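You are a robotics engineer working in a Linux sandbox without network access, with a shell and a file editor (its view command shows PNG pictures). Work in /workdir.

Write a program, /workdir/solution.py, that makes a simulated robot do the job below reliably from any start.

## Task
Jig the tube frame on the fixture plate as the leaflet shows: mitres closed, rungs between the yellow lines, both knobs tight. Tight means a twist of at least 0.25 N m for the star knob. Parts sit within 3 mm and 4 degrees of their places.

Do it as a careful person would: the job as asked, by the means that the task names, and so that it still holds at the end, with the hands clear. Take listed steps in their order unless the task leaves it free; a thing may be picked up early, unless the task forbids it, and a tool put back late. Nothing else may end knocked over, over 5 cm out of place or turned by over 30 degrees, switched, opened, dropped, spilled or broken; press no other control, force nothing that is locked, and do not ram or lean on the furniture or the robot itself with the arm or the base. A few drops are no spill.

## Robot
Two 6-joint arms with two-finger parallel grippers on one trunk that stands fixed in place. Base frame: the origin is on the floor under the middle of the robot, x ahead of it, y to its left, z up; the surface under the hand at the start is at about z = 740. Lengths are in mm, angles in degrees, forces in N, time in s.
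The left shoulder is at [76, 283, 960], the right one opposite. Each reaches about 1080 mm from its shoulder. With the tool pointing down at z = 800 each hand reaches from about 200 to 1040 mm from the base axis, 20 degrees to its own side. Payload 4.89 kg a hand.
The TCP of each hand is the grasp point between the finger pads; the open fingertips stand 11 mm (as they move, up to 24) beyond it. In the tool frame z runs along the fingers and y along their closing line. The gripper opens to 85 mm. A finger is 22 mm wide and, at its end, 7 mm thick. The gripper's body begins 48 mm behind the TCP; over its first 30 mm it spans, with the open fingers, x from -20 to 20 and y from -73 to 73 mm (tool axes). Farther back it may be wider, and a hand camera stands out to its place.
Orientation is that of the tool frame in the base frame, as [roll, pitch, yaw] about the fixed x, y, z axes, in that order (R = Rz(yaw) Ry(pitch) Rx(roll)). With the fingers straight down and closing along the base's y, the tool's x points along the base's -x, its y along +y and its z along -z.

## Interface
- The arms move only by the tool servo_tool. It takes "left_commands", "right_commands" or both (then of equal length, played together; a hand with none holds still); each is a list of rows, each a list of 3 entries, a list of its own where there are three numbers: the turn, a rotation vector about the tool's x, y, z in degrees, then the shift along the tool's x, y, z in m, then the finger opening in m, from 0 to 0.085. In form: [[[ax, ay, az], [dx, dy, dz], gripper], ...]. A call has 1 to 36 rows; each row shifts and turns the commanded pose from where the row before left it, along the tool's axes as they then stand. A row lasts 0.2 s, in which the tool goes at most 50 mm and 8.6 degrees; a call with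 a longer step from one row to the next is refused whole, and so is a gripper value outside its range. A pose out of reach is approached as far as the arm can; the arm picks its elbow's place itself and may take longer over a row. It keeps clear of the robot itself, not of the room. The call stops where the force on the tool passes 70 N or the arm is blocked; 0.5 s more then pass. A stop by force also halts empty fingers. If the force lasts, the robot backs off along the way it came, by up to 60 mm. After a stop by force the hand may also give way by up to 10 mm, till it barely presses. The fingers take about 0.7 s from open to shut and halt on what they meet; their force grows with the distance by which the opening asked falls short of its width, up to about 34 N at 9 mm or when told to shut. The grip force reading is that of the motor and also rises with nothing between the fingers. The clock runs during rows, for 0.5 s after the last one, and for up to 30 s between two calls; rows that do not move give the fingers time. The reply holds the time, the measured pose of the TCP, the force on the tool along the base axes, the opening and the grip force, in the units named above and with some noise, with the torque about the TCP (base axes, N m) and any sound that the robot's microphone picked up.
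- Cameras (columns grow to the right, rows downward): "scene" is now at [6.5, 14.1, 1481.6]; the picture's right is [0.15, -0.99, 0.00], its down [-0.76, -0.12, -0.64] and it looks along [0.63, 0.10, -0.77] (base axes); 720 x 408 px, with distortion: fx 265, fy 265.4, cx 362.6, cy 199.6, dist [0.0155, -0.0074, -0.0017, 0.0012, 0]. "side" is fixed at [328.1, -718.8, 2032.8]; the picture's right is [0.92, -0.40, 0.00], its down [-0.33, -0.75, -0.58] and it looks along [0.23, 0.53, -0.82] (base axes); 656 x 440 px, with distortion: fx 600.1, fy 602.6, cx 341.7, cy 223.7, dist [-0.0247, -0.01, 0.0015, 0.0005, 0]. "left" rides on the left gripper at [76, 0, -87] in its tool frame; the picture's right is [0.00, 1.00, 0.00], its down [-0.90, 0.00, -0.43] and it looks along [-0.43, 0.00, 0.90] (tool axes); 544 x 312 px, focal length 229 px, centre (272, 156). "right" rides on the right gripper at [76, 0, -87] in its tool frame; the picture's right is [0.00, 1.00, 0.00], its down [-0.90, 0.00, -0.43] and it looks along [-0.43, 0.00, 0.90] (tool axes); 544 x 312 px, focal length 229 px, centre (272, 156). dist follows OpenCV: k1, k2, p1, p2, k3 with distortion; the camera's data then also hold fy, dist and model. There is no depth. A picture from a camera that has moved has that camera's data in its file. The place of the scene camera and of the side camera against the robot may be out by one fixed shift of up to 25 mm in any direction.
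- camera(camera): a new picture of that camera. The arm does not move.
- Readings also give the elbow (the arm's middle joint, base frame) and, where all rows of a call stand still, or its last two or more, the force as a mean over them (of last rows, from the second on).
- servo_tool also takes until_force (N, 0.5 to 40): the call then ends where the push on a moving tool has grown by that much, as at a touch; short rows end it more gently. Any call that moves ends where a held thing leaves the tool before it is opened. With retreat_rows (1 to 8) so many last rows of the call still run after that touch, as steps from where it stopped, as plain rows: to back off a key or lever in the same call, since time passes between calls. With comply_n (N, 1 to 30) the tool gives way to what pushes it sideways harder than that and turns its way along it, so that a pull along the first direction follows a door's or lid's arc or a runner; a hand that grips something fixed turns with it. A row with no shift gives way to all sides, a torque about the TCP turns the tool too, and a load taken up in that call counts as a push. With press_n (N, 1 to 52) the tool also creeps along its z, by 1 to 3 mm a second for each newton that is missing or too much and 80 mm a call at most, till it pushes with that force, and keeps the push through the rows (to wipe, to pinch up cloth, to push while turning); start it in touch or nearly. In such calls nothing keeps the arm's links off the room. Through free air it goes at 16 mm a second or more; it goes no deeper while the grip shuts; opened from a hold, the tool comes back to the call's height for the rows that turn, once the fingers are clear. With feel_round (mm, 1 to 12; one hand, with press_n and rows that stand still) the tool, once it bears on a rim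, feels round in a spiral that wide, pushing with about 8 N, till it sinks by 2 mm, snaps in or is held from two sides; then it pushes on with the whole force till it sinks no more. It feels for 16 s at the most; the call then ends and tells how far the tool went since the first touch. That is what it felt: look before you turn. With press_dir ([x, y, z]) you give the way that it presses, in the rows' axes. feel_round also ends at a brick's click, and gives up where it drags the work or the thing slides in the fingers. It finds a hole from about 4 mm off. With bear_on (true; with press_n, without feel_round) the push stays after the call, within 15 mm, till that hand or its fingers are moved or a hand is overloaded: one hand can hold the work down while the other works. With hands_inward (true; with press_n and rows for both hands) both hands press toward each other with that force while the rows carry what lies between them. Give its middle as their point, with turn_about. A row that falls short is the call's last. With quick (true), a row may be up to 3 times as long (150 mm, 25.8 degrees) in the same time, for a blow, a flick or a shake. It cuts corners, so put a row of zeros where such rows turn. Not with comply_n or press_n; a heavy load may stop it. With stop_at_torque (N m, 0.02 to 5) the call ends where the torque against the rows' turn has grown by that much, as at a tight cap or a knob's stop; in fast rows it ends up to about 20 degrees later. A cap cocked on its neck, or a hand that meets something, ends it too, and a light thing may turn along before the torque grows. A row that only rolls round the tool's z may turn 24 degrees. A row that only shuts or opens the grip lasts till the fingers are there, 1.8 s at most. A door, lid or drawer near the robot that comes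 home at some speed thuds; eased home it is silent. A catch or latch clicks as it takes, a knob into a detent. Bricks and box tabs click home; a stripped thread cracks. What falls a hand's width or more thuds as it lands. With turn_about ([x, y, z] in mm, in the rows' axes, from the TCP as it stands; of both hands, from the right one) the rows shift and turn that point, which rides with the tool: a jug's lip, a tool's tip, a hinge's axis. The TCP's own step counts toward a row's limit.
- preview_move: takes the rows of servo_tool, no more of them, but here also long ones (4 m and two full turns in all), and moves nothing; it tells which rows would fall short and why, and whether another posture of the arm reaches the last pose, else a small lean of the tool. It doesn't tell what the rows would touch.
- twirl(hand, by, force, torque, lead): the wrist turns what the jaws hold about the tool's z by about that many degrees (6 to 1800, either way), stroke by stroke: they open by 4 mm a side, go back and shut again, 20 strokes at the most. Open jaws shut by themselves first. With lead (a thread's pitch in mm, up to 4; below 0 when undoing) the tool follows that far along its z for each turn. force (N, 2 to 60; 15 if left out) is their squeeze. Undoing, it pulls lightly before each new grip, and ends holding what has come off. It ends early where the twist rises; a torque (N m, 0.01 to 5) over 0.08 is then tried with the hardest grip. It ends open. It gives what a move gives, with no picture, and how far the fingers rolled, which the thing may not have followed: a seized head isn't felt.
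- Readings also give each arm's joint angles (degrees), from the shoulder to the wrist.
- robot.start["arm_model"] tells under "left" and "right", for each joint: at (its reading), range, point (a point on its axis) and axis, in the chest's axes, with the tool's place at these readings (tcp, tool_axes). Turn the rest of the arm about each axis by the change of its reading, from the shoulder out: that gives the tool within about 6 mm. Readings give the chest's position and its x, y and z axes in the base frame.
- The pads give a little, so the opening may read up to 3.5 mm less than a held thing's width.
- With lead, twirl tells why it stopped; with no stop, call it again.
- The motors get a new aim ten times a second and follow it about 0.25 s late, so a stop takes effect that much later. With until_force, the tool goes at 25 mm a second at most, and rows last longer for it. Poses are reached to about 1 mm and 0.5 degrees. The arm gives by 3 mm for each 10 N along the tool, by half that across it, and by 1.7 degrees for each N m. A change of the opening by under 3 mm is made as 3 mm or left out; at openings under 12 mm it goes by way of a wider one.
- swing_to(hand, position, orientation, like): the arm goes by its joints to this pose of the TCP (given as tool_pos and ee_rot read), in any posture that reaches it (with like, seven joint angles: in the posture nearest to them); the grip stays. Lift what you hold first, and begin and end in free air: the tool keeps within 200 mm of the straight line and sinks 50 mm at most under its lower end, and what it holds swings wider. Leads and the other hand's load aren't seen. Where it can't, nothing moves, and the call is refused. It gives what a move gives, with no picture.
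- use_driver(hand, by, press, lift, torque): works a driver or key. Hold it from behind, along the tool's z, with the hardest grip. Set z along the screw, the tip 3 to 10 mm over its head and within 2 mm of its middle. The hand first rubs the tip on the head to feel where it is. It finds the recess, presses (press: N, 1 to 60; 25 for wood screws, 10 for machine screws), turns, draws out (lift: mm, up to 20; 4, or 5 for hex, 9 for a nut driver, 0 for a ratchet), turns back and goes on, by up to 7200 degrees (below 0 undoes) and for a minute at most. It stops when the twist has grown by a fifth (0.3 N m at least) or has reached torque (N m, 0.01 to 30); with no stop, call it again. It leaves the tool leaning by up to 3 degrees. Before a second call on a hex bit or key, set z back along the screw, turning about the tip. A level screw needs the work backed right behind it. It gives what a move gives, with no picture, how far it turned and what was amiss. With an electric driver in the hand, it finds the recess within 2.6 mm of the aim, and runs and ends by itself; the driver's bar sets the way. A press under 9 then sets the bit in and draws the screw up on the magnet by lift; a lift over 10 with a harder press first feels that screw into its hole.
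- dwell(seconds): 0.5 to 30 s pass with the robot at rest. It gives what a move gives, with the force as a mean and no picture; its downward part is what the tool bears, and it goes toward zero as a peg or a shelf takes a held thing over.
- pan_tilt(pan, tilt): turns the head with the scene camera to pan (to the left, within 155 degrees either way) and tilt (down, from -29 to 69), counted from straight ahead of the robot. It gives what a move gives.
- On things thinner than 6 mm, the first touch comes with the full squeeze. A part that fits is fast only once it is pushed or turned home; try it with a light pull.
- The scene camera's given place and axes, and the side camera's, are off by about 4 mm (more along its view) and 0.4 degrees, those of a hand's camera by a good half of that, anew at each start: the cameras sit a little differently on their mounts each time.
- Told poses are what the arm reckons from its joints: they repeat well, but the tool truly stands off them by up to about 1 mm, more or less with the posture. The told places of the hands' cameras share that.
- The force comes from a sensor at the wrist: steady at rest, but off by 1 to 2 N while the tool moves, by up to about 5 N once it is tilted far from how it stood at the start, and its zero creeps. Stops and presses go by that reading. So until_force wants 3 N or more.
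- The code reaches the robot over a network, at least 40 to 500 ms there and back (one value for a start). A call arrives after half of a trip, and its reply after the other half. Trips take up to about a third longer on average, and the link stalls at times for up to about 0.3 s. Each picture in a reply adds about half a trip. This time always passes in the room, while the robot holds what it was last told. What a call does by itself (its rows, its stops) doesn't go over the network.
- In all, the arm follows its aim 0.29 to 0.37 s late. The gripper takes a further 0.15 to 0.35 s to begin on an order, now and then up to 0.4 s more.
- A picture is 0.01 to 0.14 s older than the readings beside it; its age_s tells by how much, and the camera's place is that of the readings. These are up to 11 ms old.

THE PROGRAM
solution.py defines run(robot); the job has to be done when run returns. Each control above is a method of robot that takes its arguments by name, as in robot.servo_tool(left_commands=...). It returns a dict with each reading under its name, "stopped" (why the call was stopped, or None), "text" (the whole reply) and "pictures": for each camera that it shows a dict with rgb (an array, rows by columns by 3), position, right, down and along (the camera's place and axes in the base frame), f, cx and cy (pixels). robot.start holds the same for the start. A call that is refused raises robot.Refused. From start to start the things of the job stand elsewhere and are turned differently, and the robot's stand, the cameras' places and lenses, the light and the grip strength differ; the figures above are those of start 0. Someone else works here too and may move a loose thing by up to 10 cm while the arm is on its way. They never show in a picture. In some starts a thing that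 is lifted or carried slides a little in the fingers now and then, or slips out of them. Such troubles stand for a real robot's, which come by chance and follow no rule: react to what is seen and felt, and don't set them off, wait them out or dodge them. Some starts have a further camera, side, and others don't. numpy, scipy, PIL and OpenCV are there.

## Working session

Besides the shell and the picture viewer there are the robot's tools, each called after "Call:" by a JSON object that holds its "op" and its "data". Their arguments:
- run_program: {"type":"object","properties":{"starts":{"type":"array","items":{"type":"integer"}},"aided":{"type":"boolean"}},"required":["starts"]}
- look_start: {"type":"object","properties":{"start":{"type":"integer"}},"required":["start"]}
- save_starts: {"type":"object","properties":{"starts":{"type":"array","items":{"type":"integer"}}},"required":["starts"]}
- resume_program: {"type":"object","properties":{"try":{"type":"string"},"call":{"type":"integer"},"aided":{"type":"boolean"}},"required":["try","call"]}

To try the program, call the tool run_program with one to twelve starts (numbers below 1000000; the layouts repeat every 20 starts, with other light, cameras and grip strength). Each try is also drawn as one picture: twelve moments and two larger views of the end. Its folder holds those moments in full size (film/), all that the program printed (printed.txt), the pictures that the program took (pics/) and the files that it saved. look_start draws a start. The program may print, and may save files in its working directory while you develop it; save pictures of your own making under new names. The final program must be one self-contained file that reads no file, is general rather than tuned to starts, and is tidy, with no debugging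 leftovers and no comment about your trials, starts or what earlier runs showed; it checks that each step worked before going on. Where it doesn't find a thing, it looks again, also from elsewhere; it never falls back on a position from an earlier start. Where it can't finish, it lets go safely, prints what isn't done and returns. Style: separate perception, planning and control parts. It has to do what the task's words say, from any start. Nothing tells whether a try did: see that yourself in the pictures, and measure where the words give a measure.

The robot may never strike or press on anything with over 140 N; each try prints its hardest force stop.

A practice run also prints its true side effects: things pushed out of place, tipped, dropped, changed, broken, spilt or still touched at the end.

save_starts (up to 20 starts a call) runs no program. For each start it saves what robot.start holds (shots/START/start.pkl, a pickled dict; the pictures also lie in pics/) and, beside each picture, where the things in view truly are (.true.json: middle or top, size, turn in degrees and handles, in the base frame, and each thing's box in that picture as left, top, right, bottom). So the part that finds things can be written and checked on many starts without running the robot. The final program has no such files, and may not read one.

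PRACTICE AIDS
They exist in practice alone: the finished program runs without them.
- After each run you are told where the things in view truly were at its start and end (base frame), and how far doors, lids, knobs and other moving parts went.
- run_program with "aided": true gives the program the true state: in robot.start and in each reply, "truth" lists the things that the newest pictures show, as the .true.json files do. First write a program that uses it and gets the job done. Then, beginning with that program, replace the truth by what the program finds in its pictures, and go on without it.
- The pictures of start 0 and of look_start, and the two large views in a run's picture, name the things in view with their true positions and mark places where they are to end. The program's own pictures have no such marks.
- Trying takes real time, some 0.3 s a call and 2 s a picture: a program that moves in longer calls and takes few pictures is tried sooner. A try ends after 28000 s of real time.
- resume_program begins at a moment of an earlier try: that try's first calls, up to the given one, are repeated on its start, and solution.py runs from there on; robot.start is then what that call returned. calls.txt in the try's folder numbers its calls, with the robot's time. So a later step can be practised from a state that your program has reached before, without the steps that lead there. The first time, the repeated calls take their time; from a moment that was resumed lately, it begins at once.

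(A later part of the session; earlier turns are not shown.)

View /workdir/pics/s10.png

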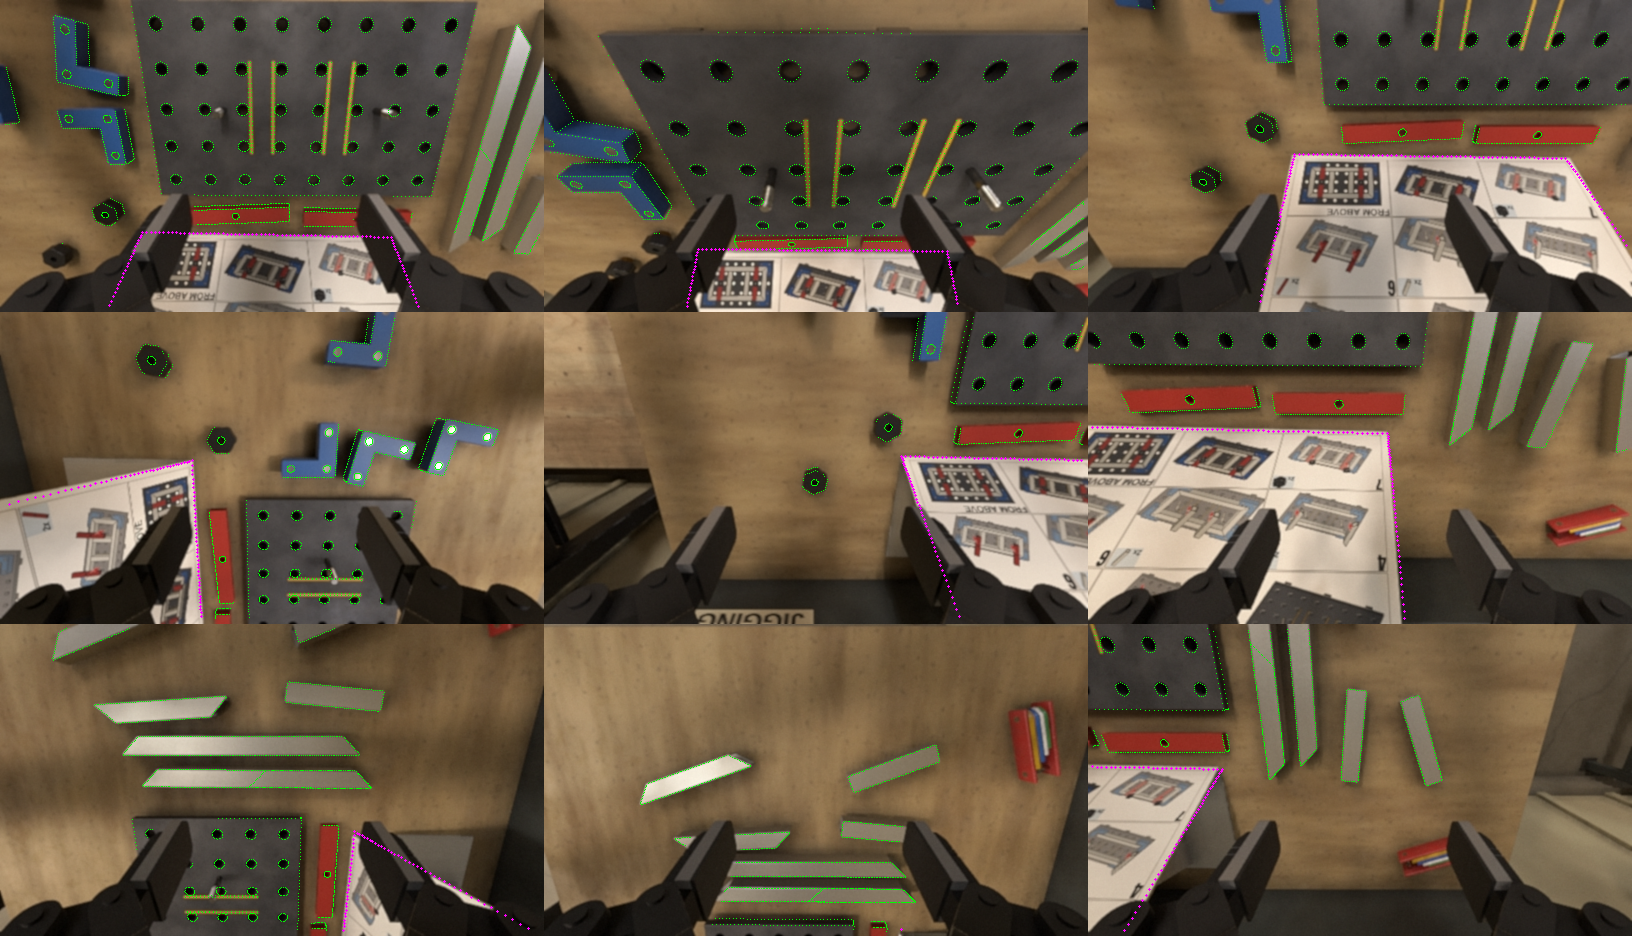

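```bash
cd /workdir && cat src/1_geometry.py src/3_planning.py src/4_control.py
```

```text
"""Jig the tube frame on the fixture plate, in the order of the leaflet.

Corner stops, long tubes, short tubes, rungs, clamp bars, star knobs. Every part
is located with a hand camera before it is gripped, measured in the fingers
against the plate's holes before it is lowered, and inspected after release.
Poses are 4 x 4 matrices in the base frame; lengths are mm, angles degrees.
"""
from collections import namedtuple
from functools import cached_property, lru_cache

import cv2
import numpy as np
from scipy.ndimage import map_coordinates
from scipy.optimize import least_squares
from scipy.spatial import ConvexHull
from scipy.spatial.transform import Rotation

# =============================================================================
# Geometry: poses, solids and the shapes of the things
# =============================================================================

X, Y, Z = np.eye(3)
TABLE_Z = 740.0
HANDS = ("right", "left")
SIDE = {"left": 1, "right": -1}


def unit(vector):
    return vector / np.linalg.norm(vector)


def shift(x=0.0, y=0.0, z=0.0):
    pose = np.eye(4)
    pose[:3, 3] = x, y, z
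    return pose


def turn(axis, degrees):
    pose = np.eye(4)
    pose[:3, :3] = cv2.Rodrigues(np.radians(degrees) * np.asarray(axis, float))[0]
    return pose


def flat_pose(x, y, z, yaw):
    return shift(x, y, z) @ turn(Z, yaw)


def twist_pose(twist):
    """The pose with shift twist[:3] and rotation vector twist[3:]."""
    return shift(*twist[:3]) @ turn(twist[3:], 1.0)


def pose_twist(pose):
    return np.r_[pose[:3, 3], Rotation.from_matrix(pose[:3, :3]).as_rotvec(degrees=True)]


def inverse(pose):
    result = np.eye(4)
    result[:3, :3] = pose[:3, :3].T
    result[:3, 3] = -pose[:3, 3] @ pose[:3, :3]
    return result


def apply(pose, points):
    return np.asarray(points, float) @ pose[:3, :3].T + pose[:3, 3]


def yaw_of(pose):
    return np.degrees(np.arctan2(pose[1, 0], pose[0, 0]))


def tilt_of(pose):
    return np.degrees(np.arccos(np.clip(pose[2, 2], -1, 1)))


def raised(pose, height):
    return shift(z=height) @ pose


def rectangle(half_x, half_y):
    return np.array([(-half_x, -half_y), (half_x, -half_y), (half_x, half_y), (-half_x, half_y)], float)


def circle(x, y, radius, count):
    angle = np.arange(count) * 2 * np.pi / count
    return np.c_[x + radius * np.cos(angle), y + radius * np.sin(angle)]


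def prism(outline, low, high):
    return np.array([(x, y, z) for x, y in outline for z in (low, high)], float)


class Solids:
    """A union of convex solids, each given by its planes (normal, offset)."""

    def __init__(self, blocks=()):
        self.blocks = list(blocks)

    @classmethod
    def around(cls, *corner_sets):
        return cls(np.unique(ConvexHull(corners).equations.round(6), axis=0) for corners in corner_sets)

    def __add__(self, other):
        return Solids(self.blocks + other.blocks)

    def moved(self, pose):
        back = inverse(pose)
        return Solids(block @ back for block in self.blocks)

    def grown(self, margin):
        return Solids(block - (0, 0, 0, margin) for block in self.blocks)

    def _heights(self, points):
        planes = np.vstack(self.blocks)
        firsts = np.cumsum([0] + [len(block) for block in self.blocks[:-1]])
        return np.atleast_2d(points) @ planes[:, :3].T + planes[:, 3], firsts

    def distance(self, points):
        """A lower bound of each point's distance; negative inside."""
        if not self.blocks:
            return np.full(len(points), np.inf)
        heights, firsts = self._heights(points)
        return np.maximum.reduceat(heights, firsts, axis=1).min(axis=1)

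    def hide(self, eye, points):
        """Which points lie behind or in a solid, as seen from the eye."""
        if not self.blocks or not len(points):
            return np.zeros(len(points), bool)
        near, firsts = self._heights(eye)
        far, _ = self._heights(points)
        crossing = near / np.where(near == far, 1e-9, near - far)
        enter = np.where(near > 0, np.where(far > 0, 2.0, crossing), 0.0)
        leave = np.where((near <= 0) & (far > 0), crossing, 1.0)
        return (np.maximum.reduceat(enter, firsts, axis=1) < np.minimum.reduceat(leave, firsts, axis=1)).any(axis=1)


def surface_points(corners, spacing):
    """Points spread over the surface of the corners' convex hull."""
    points = []
    for triangle in corners[ConvexHull(corners).simplices]:
        count = int(np.linalg.norm(triangle - np.roll(triangle, 1, 0), axis=1).max() / spacing) + 1
        weights = [(i, j, count - i - j) for i in range(count + 1) for j in range(count + 1 - i)]
        points.append(np.array(weights) @ triangle / count)
    points = np.vstack(points)
    keep = np.unique(np.round(points / spacing), axis=0, return_index=True)[1]
    return np.vstack([corners, points[keep]])


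class Shape:
    """An upright prism with its top face at z = 0, and the edges that a camera can see of it.

    Each edge sample has a point, a tangent and the normals of the two faces that
    meet there. Marks (holes, pin heads, painted lines) are edges within a face.
    """

    def __init__(self, name, tone, outline, depth, convex=None, extras=(), rings=(), lines=(),
                 spacing=2.5, turns=1, smooth=False):
        self.name, self.tone, self.depth, self.turns = name, tone, depth, turns
        self.outline = np.array(outline, float)
        self.pieces = [prism(piece, -depth, 0) for piece in convex or [outline]] + list(extras)
        self.solids = Solids.around(*self.pieces)
        self.corners = np.vstack(self.pieces)
        self.height = -self.corners[:, 2].min()
        self.middle = (self.corners.min(axis=0) + self.corners.max(axis=0)) / 2
        self.radius = np.linalg.norm(self.corners - self.middle, axis=1).max()
        samples = self._body_edges(spacing, smooth) + self._marks(rings, lines, spacing)
        self.points, self.tangents, self.face_a, self.face_b, self.edge_ids = map(np.array, zip(*samples))
        self.is_mark = self.edge_ids < 0

    @cached_property
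    def skin(self):
        return np.vstack([surface_points(piece, 6.0) for piece in self.pieces])

    @staticmethod
    def _along(start, end, spacing):
        length = np.linalg.norm(end - start)
        inset = min(2.0 / length, 0.5)
        count = max(1, int(round((length - 4) / min(spacing, length / 8))) + 1) if inset < 0.5 else 1
        return [(start + t * (end - start), (end - start) / length) for t in np.linspace(inset, 1 - inset, count)]

    def _body_edges(self, spacing, smooth):
        top = np.c_[self.outline, np.zeros(len(self.outline))]
        sides = [unit(np.cross(end - start, Z)) for start, end in zip(top, np.roll(top, -1, 0))]
        low, samples = -self.depth * Z, []
        for i, (start, end) in enumerate(zip(top, np.roll(top, -1, 0))):
            edges = [(start, end, Z, sides[i]), (start + low, end + low, -Z, sides[i])]
            if not smooth:
                edges.append((start, start + low, sides[i - 1], sides[i]))
            for k, (a, b, face_a, face_b) in enumerate(edges):
                number = 3 * (i // 6 if smooth else i) + k
                samples += [(p, t, face_a, face_b, number) for p, t in self._along(a, b, spacing)]
        return samples

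    def _marks(self, rings, lines, spacing):
        samples = []
        for x, y, radius in rings:
            for px, py in circle(0, 0, 1, 20):
                point = np.array([x + radius * px, y + radius * py, 0])
                samples.append((point, np.array([-py, px, 0]), Z, Z, -1))
        for start, end in lines:
            samples += [(p, t, Z, Z, -2) for p, t in self._along(np.array(start), np.array(end), spacing)]
        return samples


def mitred_tube(name, length):
    half = length / 2
    return Shape(name, "steel", [(25 - half, -12.5), (half - 25, -12.5), (half, 12.5), (-half, 12.5)], 25)


STOP_PINS = ((0, 0), (50, 0), (0, 50))
STUDS = ((0, -100), (0, 100))
STUD_HEIGHT = 47.0
RUNG_Y = 50.0
STAR = circle(0, 0, 1, 36) * (18.4 + 1.13 * np.cos(np.arange(36) * np.pi / 3))[:, None]

STOP = Shape("corner stop", "blue", [(-12, -12), (62, -12), (62, 12), (12, 12), (12, 62), (-12, 62)], 20,
             convex=[rectangle(37, 12) + (25, 0), rectangle(12, 37) + (0, 25)],
             extras=[prism(circle(x, y, 7.5, 8), -31, -20) for x, y in STOP_PINS],
             rings=[(x, y, 5) for x, y in STOP_PINS])
LONG = mitred_tube("long tube", 324.5)
SHORT = mitred_tube("short tube", 174.4)
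RUNG = Shape("rung", "steel", rectangle(62.25, 12.5), 25, turns=2)
BAR = Shape("clamp bar", "red", rectangle(85, 13), 12, rings=[(0, 0, 5.5)], turns=2)
KNOB = Shape("star knob", "black", STAR, 16, convex=[STAR[::6]], extras=[prism(circle(0, 0, 10, 8), -26, -16)],
             rings=[(0, 0, 5.1)], turns=6, smooth=True)
PLATE = Shape("fixture plate", "plate", rectangle(125, 200), 12, spacing=6.0, turns=2,
              extras=[prism(rectangle(115, 190), -22, -12)],
              rings=[(x, y, 8) for x in range(-100, 101, 50) for y in range(-175, 176, 50)],
              lines=[((-60, side * RUNG_Y + offset, 0), (60, side * RUNG_Y + offset, 0))
                     for side in (-1, 1) for offset in (-16.5, -13.1, 13.1, 16.5)])
STUD_SOLIDS = Solids.around(*[prism(circle(x, y, 5.4, 8), 0, STUD_HEIGHT) for x, y in STUDS])
LEAFLET_SOLID = Solids.around(np.array([(x, y, z) for x, z in ((0, 0), (130, 267), (193, 0)) for y in (-211, 211)]))
PART_COUNTS = {STOP: 4, LONG: 2, SHORT: 2, RUNG: 2, BAR: 2, KNOB: 2}

HAND_DOWN = np.diag([-1.0, 1.0, -1.0, 1.0])
CAMERA_IN_TOOL = np.array([76.0, 0.0, -87.0])


def tip_reach(opening):
    """How far the fingertips stand beyond the TCP at this opening."""
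    return np.sqrt(57.0 ** 2 - (opening / 2 - 4.9) ** 2) - 32.4


def finger_pieces(opening):
    pad, tip = opening / 2, tip_reach(opening)
    profiles = (
        (11.0, [(pad, tip), (pad + 7.5, tip), (pad + 10, tip - 12), (pad + 10, tip - 38), (pad, tip - 38)]),
        (14.0, [(pad + 2, tip - 35), (pad + 21, tip - 34), (pad + 31, tip - 42), (68, -72), (66, -90), (14, -90)]),
        (20.0, [(pad + 1, tip - 40), (pad + 15, tip - 40), (21, -85), (6, -85)]))
    return [np.array([(x, side * y, z) for y, z in profile for x in (-half, half)])
            for side in (-1, 1) for half, profile in profiles]


@lru_cache(maxsize=None)
def finger_solids(opening):
    return Solids.around(*finger_pieces(opening))


@lru_cache(maxsize=None)
def hand_skin(opening):
    """Points on the fingers, the gripper's body, the camera and the wrist, in the tool frame."""
    body = [prism(circle(0, 0, 44, 10), -290, -62), prism(rectangle(82, 25) + (19, 0), -125, -68)]
    return np.vstack([surface_points(piece, 5.0) for piece in finger_pieces(opening)]
                     + [surface_points(piece, 14.0) for piece in body])


def hand_pose(point, yaw, pitch=0.0, roll=0.0):
    """A tool pose with the camera looking toward yaw; pitch swings the fingers that way."""
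    return shift(*point) @ turn(Z, yaw) @ turn(Y, -pitch) @ turn(X, roll) @ HAND_DOWN


def camera_pose(point, yaw, pitch=0.0):
    """The tool pose that puts the hand's camera at this point."""
    return hand_pose(point, yaw, pitch) @ shift(*-CAMERA_IN_TOOL)


# =============================================================================
# Planning: reach, clearance, grasps and routes
# =============================================================================


class Kinematics:
    """Reach and wrist roll of one arm, from the joint model that the robot gives."""

    def __init__(self, start, hand):
        model = start["arm_model"][hand]
        points, axes = np.array(model["point"]), np.array(model["axis"])
        across = unit(axes[1])
        self.base = points[0] + start["chest position"]
        self.span = sum(np.linalg.norm(np.cross(points[b] - points[a], across)) for a, b in ((1, 3), (3, 4)))
        self.offset = (points[5] - points[0]) @ across
        self.link = abs((points[6] - points[5]) @ axes[5])
        self.tool = abs((np.array(model["tcp"]) - points[5]) @ axes[6])

    def _wrist(self, point, direction):
        """The distance from shoulder to wrist, and the axis of the last joint but one."""
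        wrist = point - self.tool * direction - self.base
        bearing = np.arctan2(wrist[1], wrist[0]) - np.arcsin(np.clip(self.offset / np.hypot(*wrist[:2]), -1, 1))
        across = np.array([-np.sin(bearing), np.cos(bearing), 0])
        axis = unit(np.cross(direction, across))
        return np.linalg.norm(wrist - self.link * axis - self.offset * across), axis

    def stretch(self, pose):
        return self._wrist(pose[:3, 3], pose[:3, 2])[0]

    def roll(self, pose):
        axis = self._wrist(pose[:3, 3], pose[:3, 2])[1]
        return np.degrees(np.arctan2(axis @ pose[:3, 1], -axis @ pose[:3, 0]))

    def reaches(self, pose, spare=0.0):
        return 230 < self.stretch(pose) < self.span - 7 - spare and abs(self.roll(pose)) < 170 - spare / 2

    def between(self, start, goal, count):
        """Poses along a straight line that turn the wrist the way its joint allows."""
        first, last, poses = self.roll(start), self.roll(goal), []
        for t in np.arange(1, count + 1) / count:
            point = (1 - t) * start[:3, 3] + t * goal[:3, 3]
            direction = unit((1 - t) * start[:3, 2] + t * goal[:3, 2])
            side = turn(direction, first + t * (last - first))[:3, :3] @ -self._wrist(point, direction)[1]
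            pose = shift(*point)
            pose[:3, :3] = np.stack([side, np.cross(direction, side), direction], axis=1)
            poses.append(pose)
        return poses

    def line(self, start, goal, step, angle=8.2):
        """The line from start to goal in steps of at most this length and angle."""
        count = max(1, int(np.ceil(np.linalg.norm(goal[:3, 3] - start[:3, 3]) / step)))
        while True:
            poses = self.between(start, goal, count)
            widest = max(np.linalg.norm(pose_twist(inverse(a) @ b)[3:]) for a, b in zip([start] + poses, poses))
            if widest <= angle:
                return poses
            count = max(count + 1, int(np.ceil(count * widest / angle)))


# =============================================================================
# Control: one arm with its gripper and camera
# =============================================================================

MAX_ROWS = 36
FULL_OPENING = 85.0


class Arm:
    """Moves one arm by absolute poses and keeps its latest readings."""

    def __init__(self, robot, hand):
        self.robot, self.hand = robot, hand
        self.kinematics = Kinematics(robot.start, hand)
        self.mount, self.wood = np.zeros(7), None
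        self.opening = FULL_OPENING
        self.read(robot.start)
        self.command = self.pose

    def read(self, reply):
        self.pose = shift(*reply[self.hand + "_tool_pos"])
        self.pose[:3, :3] = Rotation.from_euler("xyz", reply[self.hand + "_ee_rot"], degrees=True).as_matrix()
        self.width = reply[self.hand + "_width"]
        self.force = np.array(reply[self.hand + "_force"], float)
        self.torque = np.array(reply[self.hand + "_wrist_torque"], float)
        self.stopped, self.text = reply["stopped"], reply["text"]

    def play(self, poses, **options):
        """Send one row for each pose. Returns whether all of them ran."""
        for first in range(0, len(poses), MAX_ROWS):
            rows = []
            for pose in poses[first:first + MAX_ROWS]:
                twist = pose_twist(inverse(self.command) @ pose).round(5)
                rows.append([twist[3:].tolist(), (twist[:3] / 1000).tolist(), self.opening / 1000])
                self.command = pose
            self.read(self.robot.servo_tool(**{self.hand + "_commands": rows}, **options))
            if self.stopped:
                self.command = self.pose
                return False
        return True

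    def move(self, *goals, step=45.0, rest=0, **options):
        """Go through the goals on straight lines, then stand still for some rows."""
        poses = [self.command]
        for goal in goals:
            poses += self.kinematics.line(poses[-1], goal, step)
        return self.play(poses[1:] + poses[-1:] * rest, **options)

    def set_opening(self, opening):
        self.opening = opening
        return self.play([self.command])

    def look(self):
        reply = self.robot.camera(camera=self.hand)
        if self.hand + "_tool_pos" in reply:
            self.read(reply)
        view = View(reply["pictures"][self.hand], self.pose, self.width, self.wood)
        view.correct(self.mount)
        self.wood = view.wood
        return view
```

```bash
cd /workdir && cat src/2_perception.py
```

```text
# =============================================================================
# Perception: pictures, finding things in them and measuring their poses
# =============================================================================

Fit = namedtuple("Fit", "pose support seen")
Matches = namedtuple("Matches", "points normals pixels offsets edge_ids searched")

ON_SURFACE = (30, 30, 0.05, 0.02, 0.02, 20)
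UNCONSTRAINED = (30, 30, 15, 15, 15, 20)
ARM_ERROR = (0.8, 0.8, 0.8, 0.08, 0.08, 0.08)


def ramp(values, zero, one):
    return np.clip((values - zero) / (one - zero), 0, 1)


class View:
    """One picture with its camera, and maps of how much each pixel looks like each material."""

    def __init__(self, picture, tool=None, opening=85.0, wood=None):
        axes = np.stack([picture[name] for name in ("right", "down", "along")], axis=1)
        self.told_pose = shift(*picture["position"])
        self.told_pose[:3, :3] = Rotation.from_matrix(axes).as_matrix()
        self.told_focal = np.array([picture["f"], picture.get("fy", picture["f"])], float)
        self.centre = np.array([picture["cx"], picture["cy"]]) - 0.5
        self.distortion = picture.get("dist")
        self.rgb, self.tool = np.asarray(picture["rgb"]), tool
        self.fingers = Solids() if tool is None else finger_solids(round(opening)).moved(tool)
        self.wood = self._wood_colour(wood)
        self.correct(np.zeros(7))

    def correct(self, mount):
        """Apply the camera's calibration: a twist of its mount and a change of focal length."""
        self.pose = self.told_pose @ twist_pose(mount[:6])
        self.focal = self.told_focal + mount[6]
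        self.eye = self.pose[:3, 3]

    def project(self, points):
        local = (points - self.eye) @ self.pose[:3, :3]
        plane = local[:, :2] / np.maximum(local[:, 2:], 1.0)
        if self.distortion is not None:
            k1, k2, p1, p2, k3 = self.distortion
            x, y = np.clip(plane, -2, 2).T
            r2 = x * x + y * y
            scale = 1 + r2 * (k1 + r2 * (k2 + r2 * k3))
            plane = np.c_[x * scale + 2 * p1 * x * y + p2 * (r2 + 2 * x * x),
                          y * scale + p1 * (r2 + 2 * y * y) + 2 * p2 * x * y]
        return plane * self.focal + self.centre

    def shows(self, points, border=4):
        pixels = self.project(points)
        limit = np.array(self.rgb.shape[1::-1]) - 1 - border
        ahead = (points - self.eye) @ self.pose[:3, 2] > 20
        return ahead & (pixels >= border).all(axis=1) & (pixels <= limit).all(axis=1)

    def sample(self, image, pixels):
        where = [pixels[..., 1], pixels[..., 0]]
        if image.ndim == 2:
            return map_coordinates(image, where, order=1, mode="nearest")
        return np.stack([map_coordinates(image[..., c], where, order=1, mode="nearest") for c in range(3)], -1)

    @cached_property
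    def colour(self):
        return cv2.GaussianBlur(self.rgb.astype(np.float32), (0, 0), 0.6)

    @cached_property
    def _logs(self):
        """Warmth (red over blue), redness (red over green) and brightness, as logarithms."""
        red, green, blue = np.moveaxis(np.log(cv2.GaussianBlur(self.rgb.astype(np.float32), (0, 0), 0.9) + 6), 2, 0)
        return np.stack([red - blue, red - green, (red + green + blue) / 3], -1)

    def _wood_colour(self, known):
        warmth, redness, brightness = np.moveaxis(self._logs, 2, 0)
        wood = (warmth > 0.35) & (warmth < 1.2) & (redness > 0.1) & (redness < 0.5) & (brightness > 4.0)
        if known is not None:
            wood &= np.abs(warmth - known[0]) < 0.15
        if wood.mean() < 0.1:
            return np.array([0.6, 0.22, 4.7]) if known is None else known
        return np.median(self._logs[wood], axis=0)

    @cached_property
    def tones(self):
        warmth, redness, brightness = np.moveaxis(self._logs - self.wood.astype(np.float32), 2, 0)
        blue = ramp(warmth, -0.6, -1.0)
        grey = ramp(warmth, -0.08, -0.26) * (1 - blue)
        nearby = cv2.medianBlur(np.uint8(np.clip(brightness[::4, ::4] * 60 + 160, 0, 255)), 31)
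        contrast = brightness - (cv2.resize(nearby, brightness.shape[::-1]).astype(np.float32) - 160) / 60
        return {"blue": blue,
                "red": ramp(redness, 0.25, 0.7),
                "steel": grey * ramp(brightness, -0.6, -0.3),
                "plate": grey * ramp(brightness, 0.25, -0.15),
                "paper": grey * ramp(brightness, 0.1, 0.35),
                "black": ramp(np.minimum(contrast, brightness + 0.2), -0.4, -0.9) * ramp(redness, 0.4, 0.2) * (1 - blue),
                "wood": ramp(np.abs(warmth - 0.05), 0.3, 0.15) * ramp(brightness, -0.9, -0.6)}


def edge_choice(view, shape, pose, coarse):
    """The edge samples to look for, and for each the direction that leads out of the part."""
    eye = apply(inverse(pose), view.eye)
    rays = eye - shape.points
    rays /= np.linalg.norm(rays, axis=1, keepdims=True)
    facing_a, facing_b = (shape.face_a * rays).sum(1), (shape.face_b * rays).sum(1)
    up_a, up_b = shape.face_a @ pose[2, :3] > 0.8, shape.face_b @ pose[2, :3] > 0.8
    on_top = (up_a != up_b) & (np.where(up_a, facing_a, facing_b) > 0.1)
    sideways = np.where(up_a[:, None], shape.face_b, shape.face_a)
    if shape.tone == "steel":
        return on_top, sideways
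    silhouette = facing_a * facing_b < 0
    if coarse:
        return silhouette, shape.face_a + shape.face_b
    pixels_deep = shape.depth * view.focal[0] / np.linalg.norm(eye - shape.points, axis=1)
    front = np.maximum(facing_a, facing_b)
    distinct = np.where(silhouette, front, np.minimum(facing_a, facing_b)) * pixels_deep > 3
    return distinct | (shape.is_mark & (facing_a > 0.25)), shape.face_a + shape.face_b


def match_edges(view, shape, pose, others, reach, coarse):
    """Search across each visible edge sample, up to reach pixels, for the edge in the picture."""
    chosen, outward = edge_choice(view, shape, pose, coarse)
    points = apply(pose, shape.points)
    chosen = chosen & view.shows(points)
    blockers = shape.solids.grown(-0.4).moved(pose) + others + view.fingers.grown(1.0)
    chosen[chosen] = ~blockers.hide(view.eye, points[chosen])
    points, outward = points[chosen], outward[chosen] @ pose[:3, :3].T
    pixels = view.project(points)
    along = view.project(points + 0.1 * shape.tangents[chosen] @ pose[:3, :3].T) - pixels
    along /= np.linalg.norm(along, axis=1, keepdims=True) + 1e-12
    normals = along[:, ::-1] * (1, -1)
    normals *= np.where(((view.project(points + 0.1 * outward) - pixels) * normals).sum(1) < 0, -1, 1)[:, None]
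    steps = np.arange(-reach - 1, reach + 1.01, 0.5)
    grid = (pixels[:, None, None] + steps[:, None, None] * normals[:, None, None]
            + np.array([-1, 0, 1])[:, None] * along[:, None, None])
    if coarse:
        profile = view.sample(view.tones[shape.tone], grid).mean(axis=2)
        slope, least = profile[:, :-2] - profile[:, 2:], 0.06
    elif shape.tone == "steel":
        profile = view.sample(view.colour[..., 2] - 0.25 * view.colour[..., 0], grid).mean(axis=2)
        slope, least = profile[:, :-2] - profile[:, 2:], 2.0
    else:
        profile = view.sample(view.colour, grid).mean(axis=2)
        slope, least = np.linalg.norm(profile[:, :-2] - profile[:, 2:], axis=2), 4.0
    steps = steps[2:-2]
    before, here, after = slope[:, :-2], slope[:, 1:-1], slope[:, 2:]
    strength = np.where((here >= before) & (here >= after) & (here > least), here, 0)
    best = np.argmax(strength * np.exp(-0.8 * (steps / reach) ** 2), axis=1)
    row = np.arange(len(best))
    found = strength[row, best] > 0
    before, here, after = before[row, best], here[row, best], after[row, best]
    offsets = steps[best] + 0.25 * (before - after) / np.minimum(before - 2 * here + after, -1e-6)
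    return Matches(shape.points[chosen][found], normals[found], (pixels + offsets[:, None] * normals)[found],
                   offsets[found], shape.edge_ids[chosen][found], shape.edge_ids[chosen])


def solve_pose(pose, prior, frame, spread, views, matches, scale):
    """Robust Gauss-Newton steps on the edge distances; spread weighs twists in frame from the prior pose."""
    stiffness = 1 / np.array(spread, float) ** 2
    for _ in range(3):
        hessian = np.diag(stiffness)
        gradient = stiffness * pose_twist(inverse(frame) @ pose @ inverse(prior) @ frame)
        for view, match in zip(views, matches):
            points = apply(pose, match.points)
            errors = ((view.project(points) - match.pixels) * match.normals).sum(1)
            local = (points - view.eye) @ view.pose[:3, :3]
            pull = match.normals * view.focal / local[:, 2:]
            pull = np.c_[pull, -(pull * local[:, :2]).sum(1) / local[:, 2]] @ view.pose[:3, :3].T @ frame[:3, :3]
            rows = np.c_[pull, np.radians(np.cross(apply(inverse(frame), points), pull))]
            weights = 1 / (1 + (errors / scale) ** 2)
            hessian += rows.T @ (rows * weights[:, None])
            gradient += rows.T @ (errors * weights)
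        pose = frame @ twist_pose(-np.linalg.solve(hessian, gradient)) @ inverse(frame) @ pose
    return pose


def fit_shape(shape, pose, views, others, spread, frame=None, coarse=(), fine=(2.5, 2, 2)):
    """Refine a pose on the edges in the views: first on the material's outline, then on fine edges."""
    frame = shift(*apply(pose, shape.middle)) if frame is None else frame
    prior = pose
    for reach, is_coarse in [(r, True) for r in coarse] + [(r, False) for r in fine]:
        matches = [match_edges(view, shape, pose, others, reach, is_coarse) for view in views]
        pose = solve_pose(pose, prior, frame, spread, views, matches, max(0.5, reach / 4))
    matches = [match_edges(view, shape, pose, others, 2, False) for view in views]
    searched = np.concatenate([match.searched for match in matches])
    hits = np.concatenate([match.edge_ids[np.abs(match.offsets) < 1.0] for match in matches])
    shares = [(hits == number).sum() / (searched == number).sum() for number in np.unique(searched)
              if (searched == number).sum() >= 4]
    return Fit(pose, float(np.mean(shares)) if shares else 0.0, len(searched))


class TopMap:
    """The views' evidence for one material, projected onto a level plane."""

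    def __init__(self, views, tone, height, centre, reach, hidden=Solids(), cell=2.0):
        self.cell, self.origin = cell, np.asarray(centre[:2], float) - reach
        count = int(2 * reach / cell) + 1
        grid = np.mgrid[:count, :count][::-1].reshape(2, -1).T * cell + self.origin
        points = np.c_[grid, np.full(len(grid), height)]
        rough = points.reshape(count, count, 3)[::3, ::3]
        total, weight = np.zeros(len(grid)), np.zeros(len(grid))
        for view in views:
            covered = (hidden + view.fingers.grown(2.0)).hide(view.eye, rough.reshape(-1, 3)).reshape(rough.shape[:2])
            covered = np.kron(covered, np.ones((3, 3), bool))[:count, :count].ravel()
            seen = view.shows(points) & ~covered
            share = (300 / np.linalg.norm(points[seen] - view.eye, axis=1)) ** 4
            total[seen] += share * view.sample(view.tones[tone], view.project(points[seen]))
            weight[seen] += share
        self.seen = (weight > 0).reshape(count, count)
        self.value = (total / np.maximum(weight, 1e-12)).reshape(count, count).astype(np.float32)

    def _pixels(self, polygon, origin):
        return [np.int32(np.round((polygon - origin) / self.cell * 16))]

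    def erase(self, polygon):
        cv2.fillPoly(self.value, self._pixels(polygon, self.origin), 0, shift=4)

    def mean(self, polygon):
        mask = cv2.fillPoly(np.zeros(self.value.shape, np.uint8), self._pixels(polygon, self.origin), 1, shift=4)
        return float(self.value[mask > 0].mean()) if mask.any() else 0.0

    def peaks(self, polygon, yaws, count, least, surround=None, ring=8.0):
        """The best (score, x, y, yaw) for a polygon that is full of the material, with none around it."""
        rows, columns = np.nonzero(self.value > 0.3)
        if not len(rows):
            return []
        half = int((np.linalg.norm(polygon if surround is None else surround, axis=1).max() + ring) / self.cell) + 2
        top, left = max(rows.min() - 15, 0), max(columns.min() - 15, 0)
        value = self.value[top:rows.max() + 16, left:columns.max() + 16]
        best, best_yaw = np.zeros_like(value), np.zeros_like(value)
        blank, origin = np.zeros((2 * half + 1,) * 2, np.uint8), -half * self.cell
        disc = cv2.getStructuringElement(cv2.MORPH_ELLIPSE, (2 * int(ring / self.cell) + 1,) * 2)
        for yaw in yaws:
            spin = turn(Z, yaw)[:2, :2].T
            inside = cv2.fillPoly(blank.copy(), self._pixels(polygon @ spin, origin), 1, shift=4)
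            outer = (cv2.dilate(inside, disc) if surround is None
                     else cv2.fillPoly(inside.copy(), self._pixels(surround @ spin, origin), 1, shift=4))
            kernel = inside / inside.sum() - (outer - inside) / (outer - inside).sum()
            score = cv2.filter2D(value, -1, kernel.astype(np.float32), borderType=cv2.BORDER_CONSTANT)
            best_yaw[score > best] = yaw
            best = np.maximum(best, score)
        rows, columns = np.nonzero((best == cv2.dilate(best, np.ones((9, 9)))) & (best > least))
        found = [(float(best[r, c]), *(self.origin + self.cell * np.array([c + left, r + top])), float(best_yaw[r, c]))
                 for r, c in zip(rows, columns)]
        return sorted(found, reverse=True)[:count]


def footprint(shape, pose):
    return apply(pose, np.c_[shape.outline, np.zeros(len(shape.outline))])[:, :2]


def find_upright(shape, views, surface, centre, reach, others, count):
    """Up to count things of this shape that stand on the surface within reach of the centre."""
    height = surface + shape.height
    top = TopMap(views, shape.tone, height, centre, reach + shape.radius, others)
    yaws = np.arange(0, 360 / shape.turns, np.clip(np.degrees(5 / shape.radius), 2, 10))
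    middle, fits = shape.middle[:2], []
    for _, x, y, yaw in top.peaks(shape.outline - middle, yaws, count + 4, 0.3):
        pose = flat_pose(x, y, height, yaw) @ shift(*-middle)
        if top.mean(footprint(shape, pose)) < 0.5:
            continue
        fit = fit_shape(shape, pose, views, others, ON_SURFACE, coarse=(8, 5, 3))
        if fit.support > 0.6 and fit.seen > 30 and top.mean(footprint(shape, fit.pose)) > 0.6:
            fits.append(fit)
            top.erase(footprint(shape, fit.pose))
    return sorted(fits, key=lambda fit: -fit.support)[:count]


def guess_plate(views, centre, reach):
    """The plate's rough pose from its dark rectangle, or None."""
    top = TopMap(views, "plate", TABLE_Z + PLATE.height, centre, reach, cell=5.0)
    peaks = top.peaks(PLATE.outline, np.arange(-90, 90, 2), 1, 0.35, ring=20)
    return flat_pose(*peaks[0][1:3], TABLE_Z + PLATE.height, peaks[0][3]) if peaks else None


def register_plate(view, plate, others, spread=ARM_ERROR, fine=(3, 2, 2)):
    """The plate's pose as this one picture has it."""
    return fit_shape(PLATE, plate, [view], others + STUD_SOLIDS.grown(1.0).moved(plate), spread, view.pose, fine=fine)


def calibrate(views, plate):
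    """A hand camera's mount and the plate's pose, from pictures of the plate at several hand turns."""
    studs = STUD_SOLIDS.grown(1.0).moved(plate)
    seen = [register_plate(view, plate, Solids(), (4, 4, 4, 0.5, 0.5, 0.5), (8, 5, 3, 2)).pose for view in views]
    matches = [match_edges(view, PLATE, pose, studs, 2, False) for view, pose in zip(views, seen)]

    def errors(values):
        pose = plate @ flat_pose(*values[7:])
        distances = []
        for view, match in zip(views, matches):
            view.correct(values[:7])
            distances.append(((view.project(apply(pose, match.points)) - match.pixels) * match.normals).sum(1))
        distances = np.concatenate(distances)
        distances /= (1 + (distances / 0.6) ** 2) ** 0.25
        return np.r_[distances, values / (3, 3, 3, 0.4, 0.4, 0.4, 0.7, 30, 30, 0.5, 10)]

    values = least_squares(errors, np.zeros(11), x_scale="jac").x
    spread = np.median(np.abs(errors(values)))
    return values[:7], plate @ flat_pose(*values[7:]), spread


def find_leaflet(views, plate):
    """The pose of the middle of the leaflet's foot, its x pointing away from the plate; or None."""
    top = TopMap(views, "paper", TABLE_Z + 2, apply(plate, (280, 0, 0)), 420, PLATE.solids.moved(plate), cell=3.0)
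    yaws = yaw_of(plate) + np.arange(-25, 25.1, 1.0)
    peaks = top.peaks(rectangle(5, 210) + (5, 0), yaws, 1, 0.3, surround=rectangle(12, 225) - (2, 0))
    return flat_pose(*peaks[0][1:3], TABLE_Z, peaks[0][3]) if peaks else None
```

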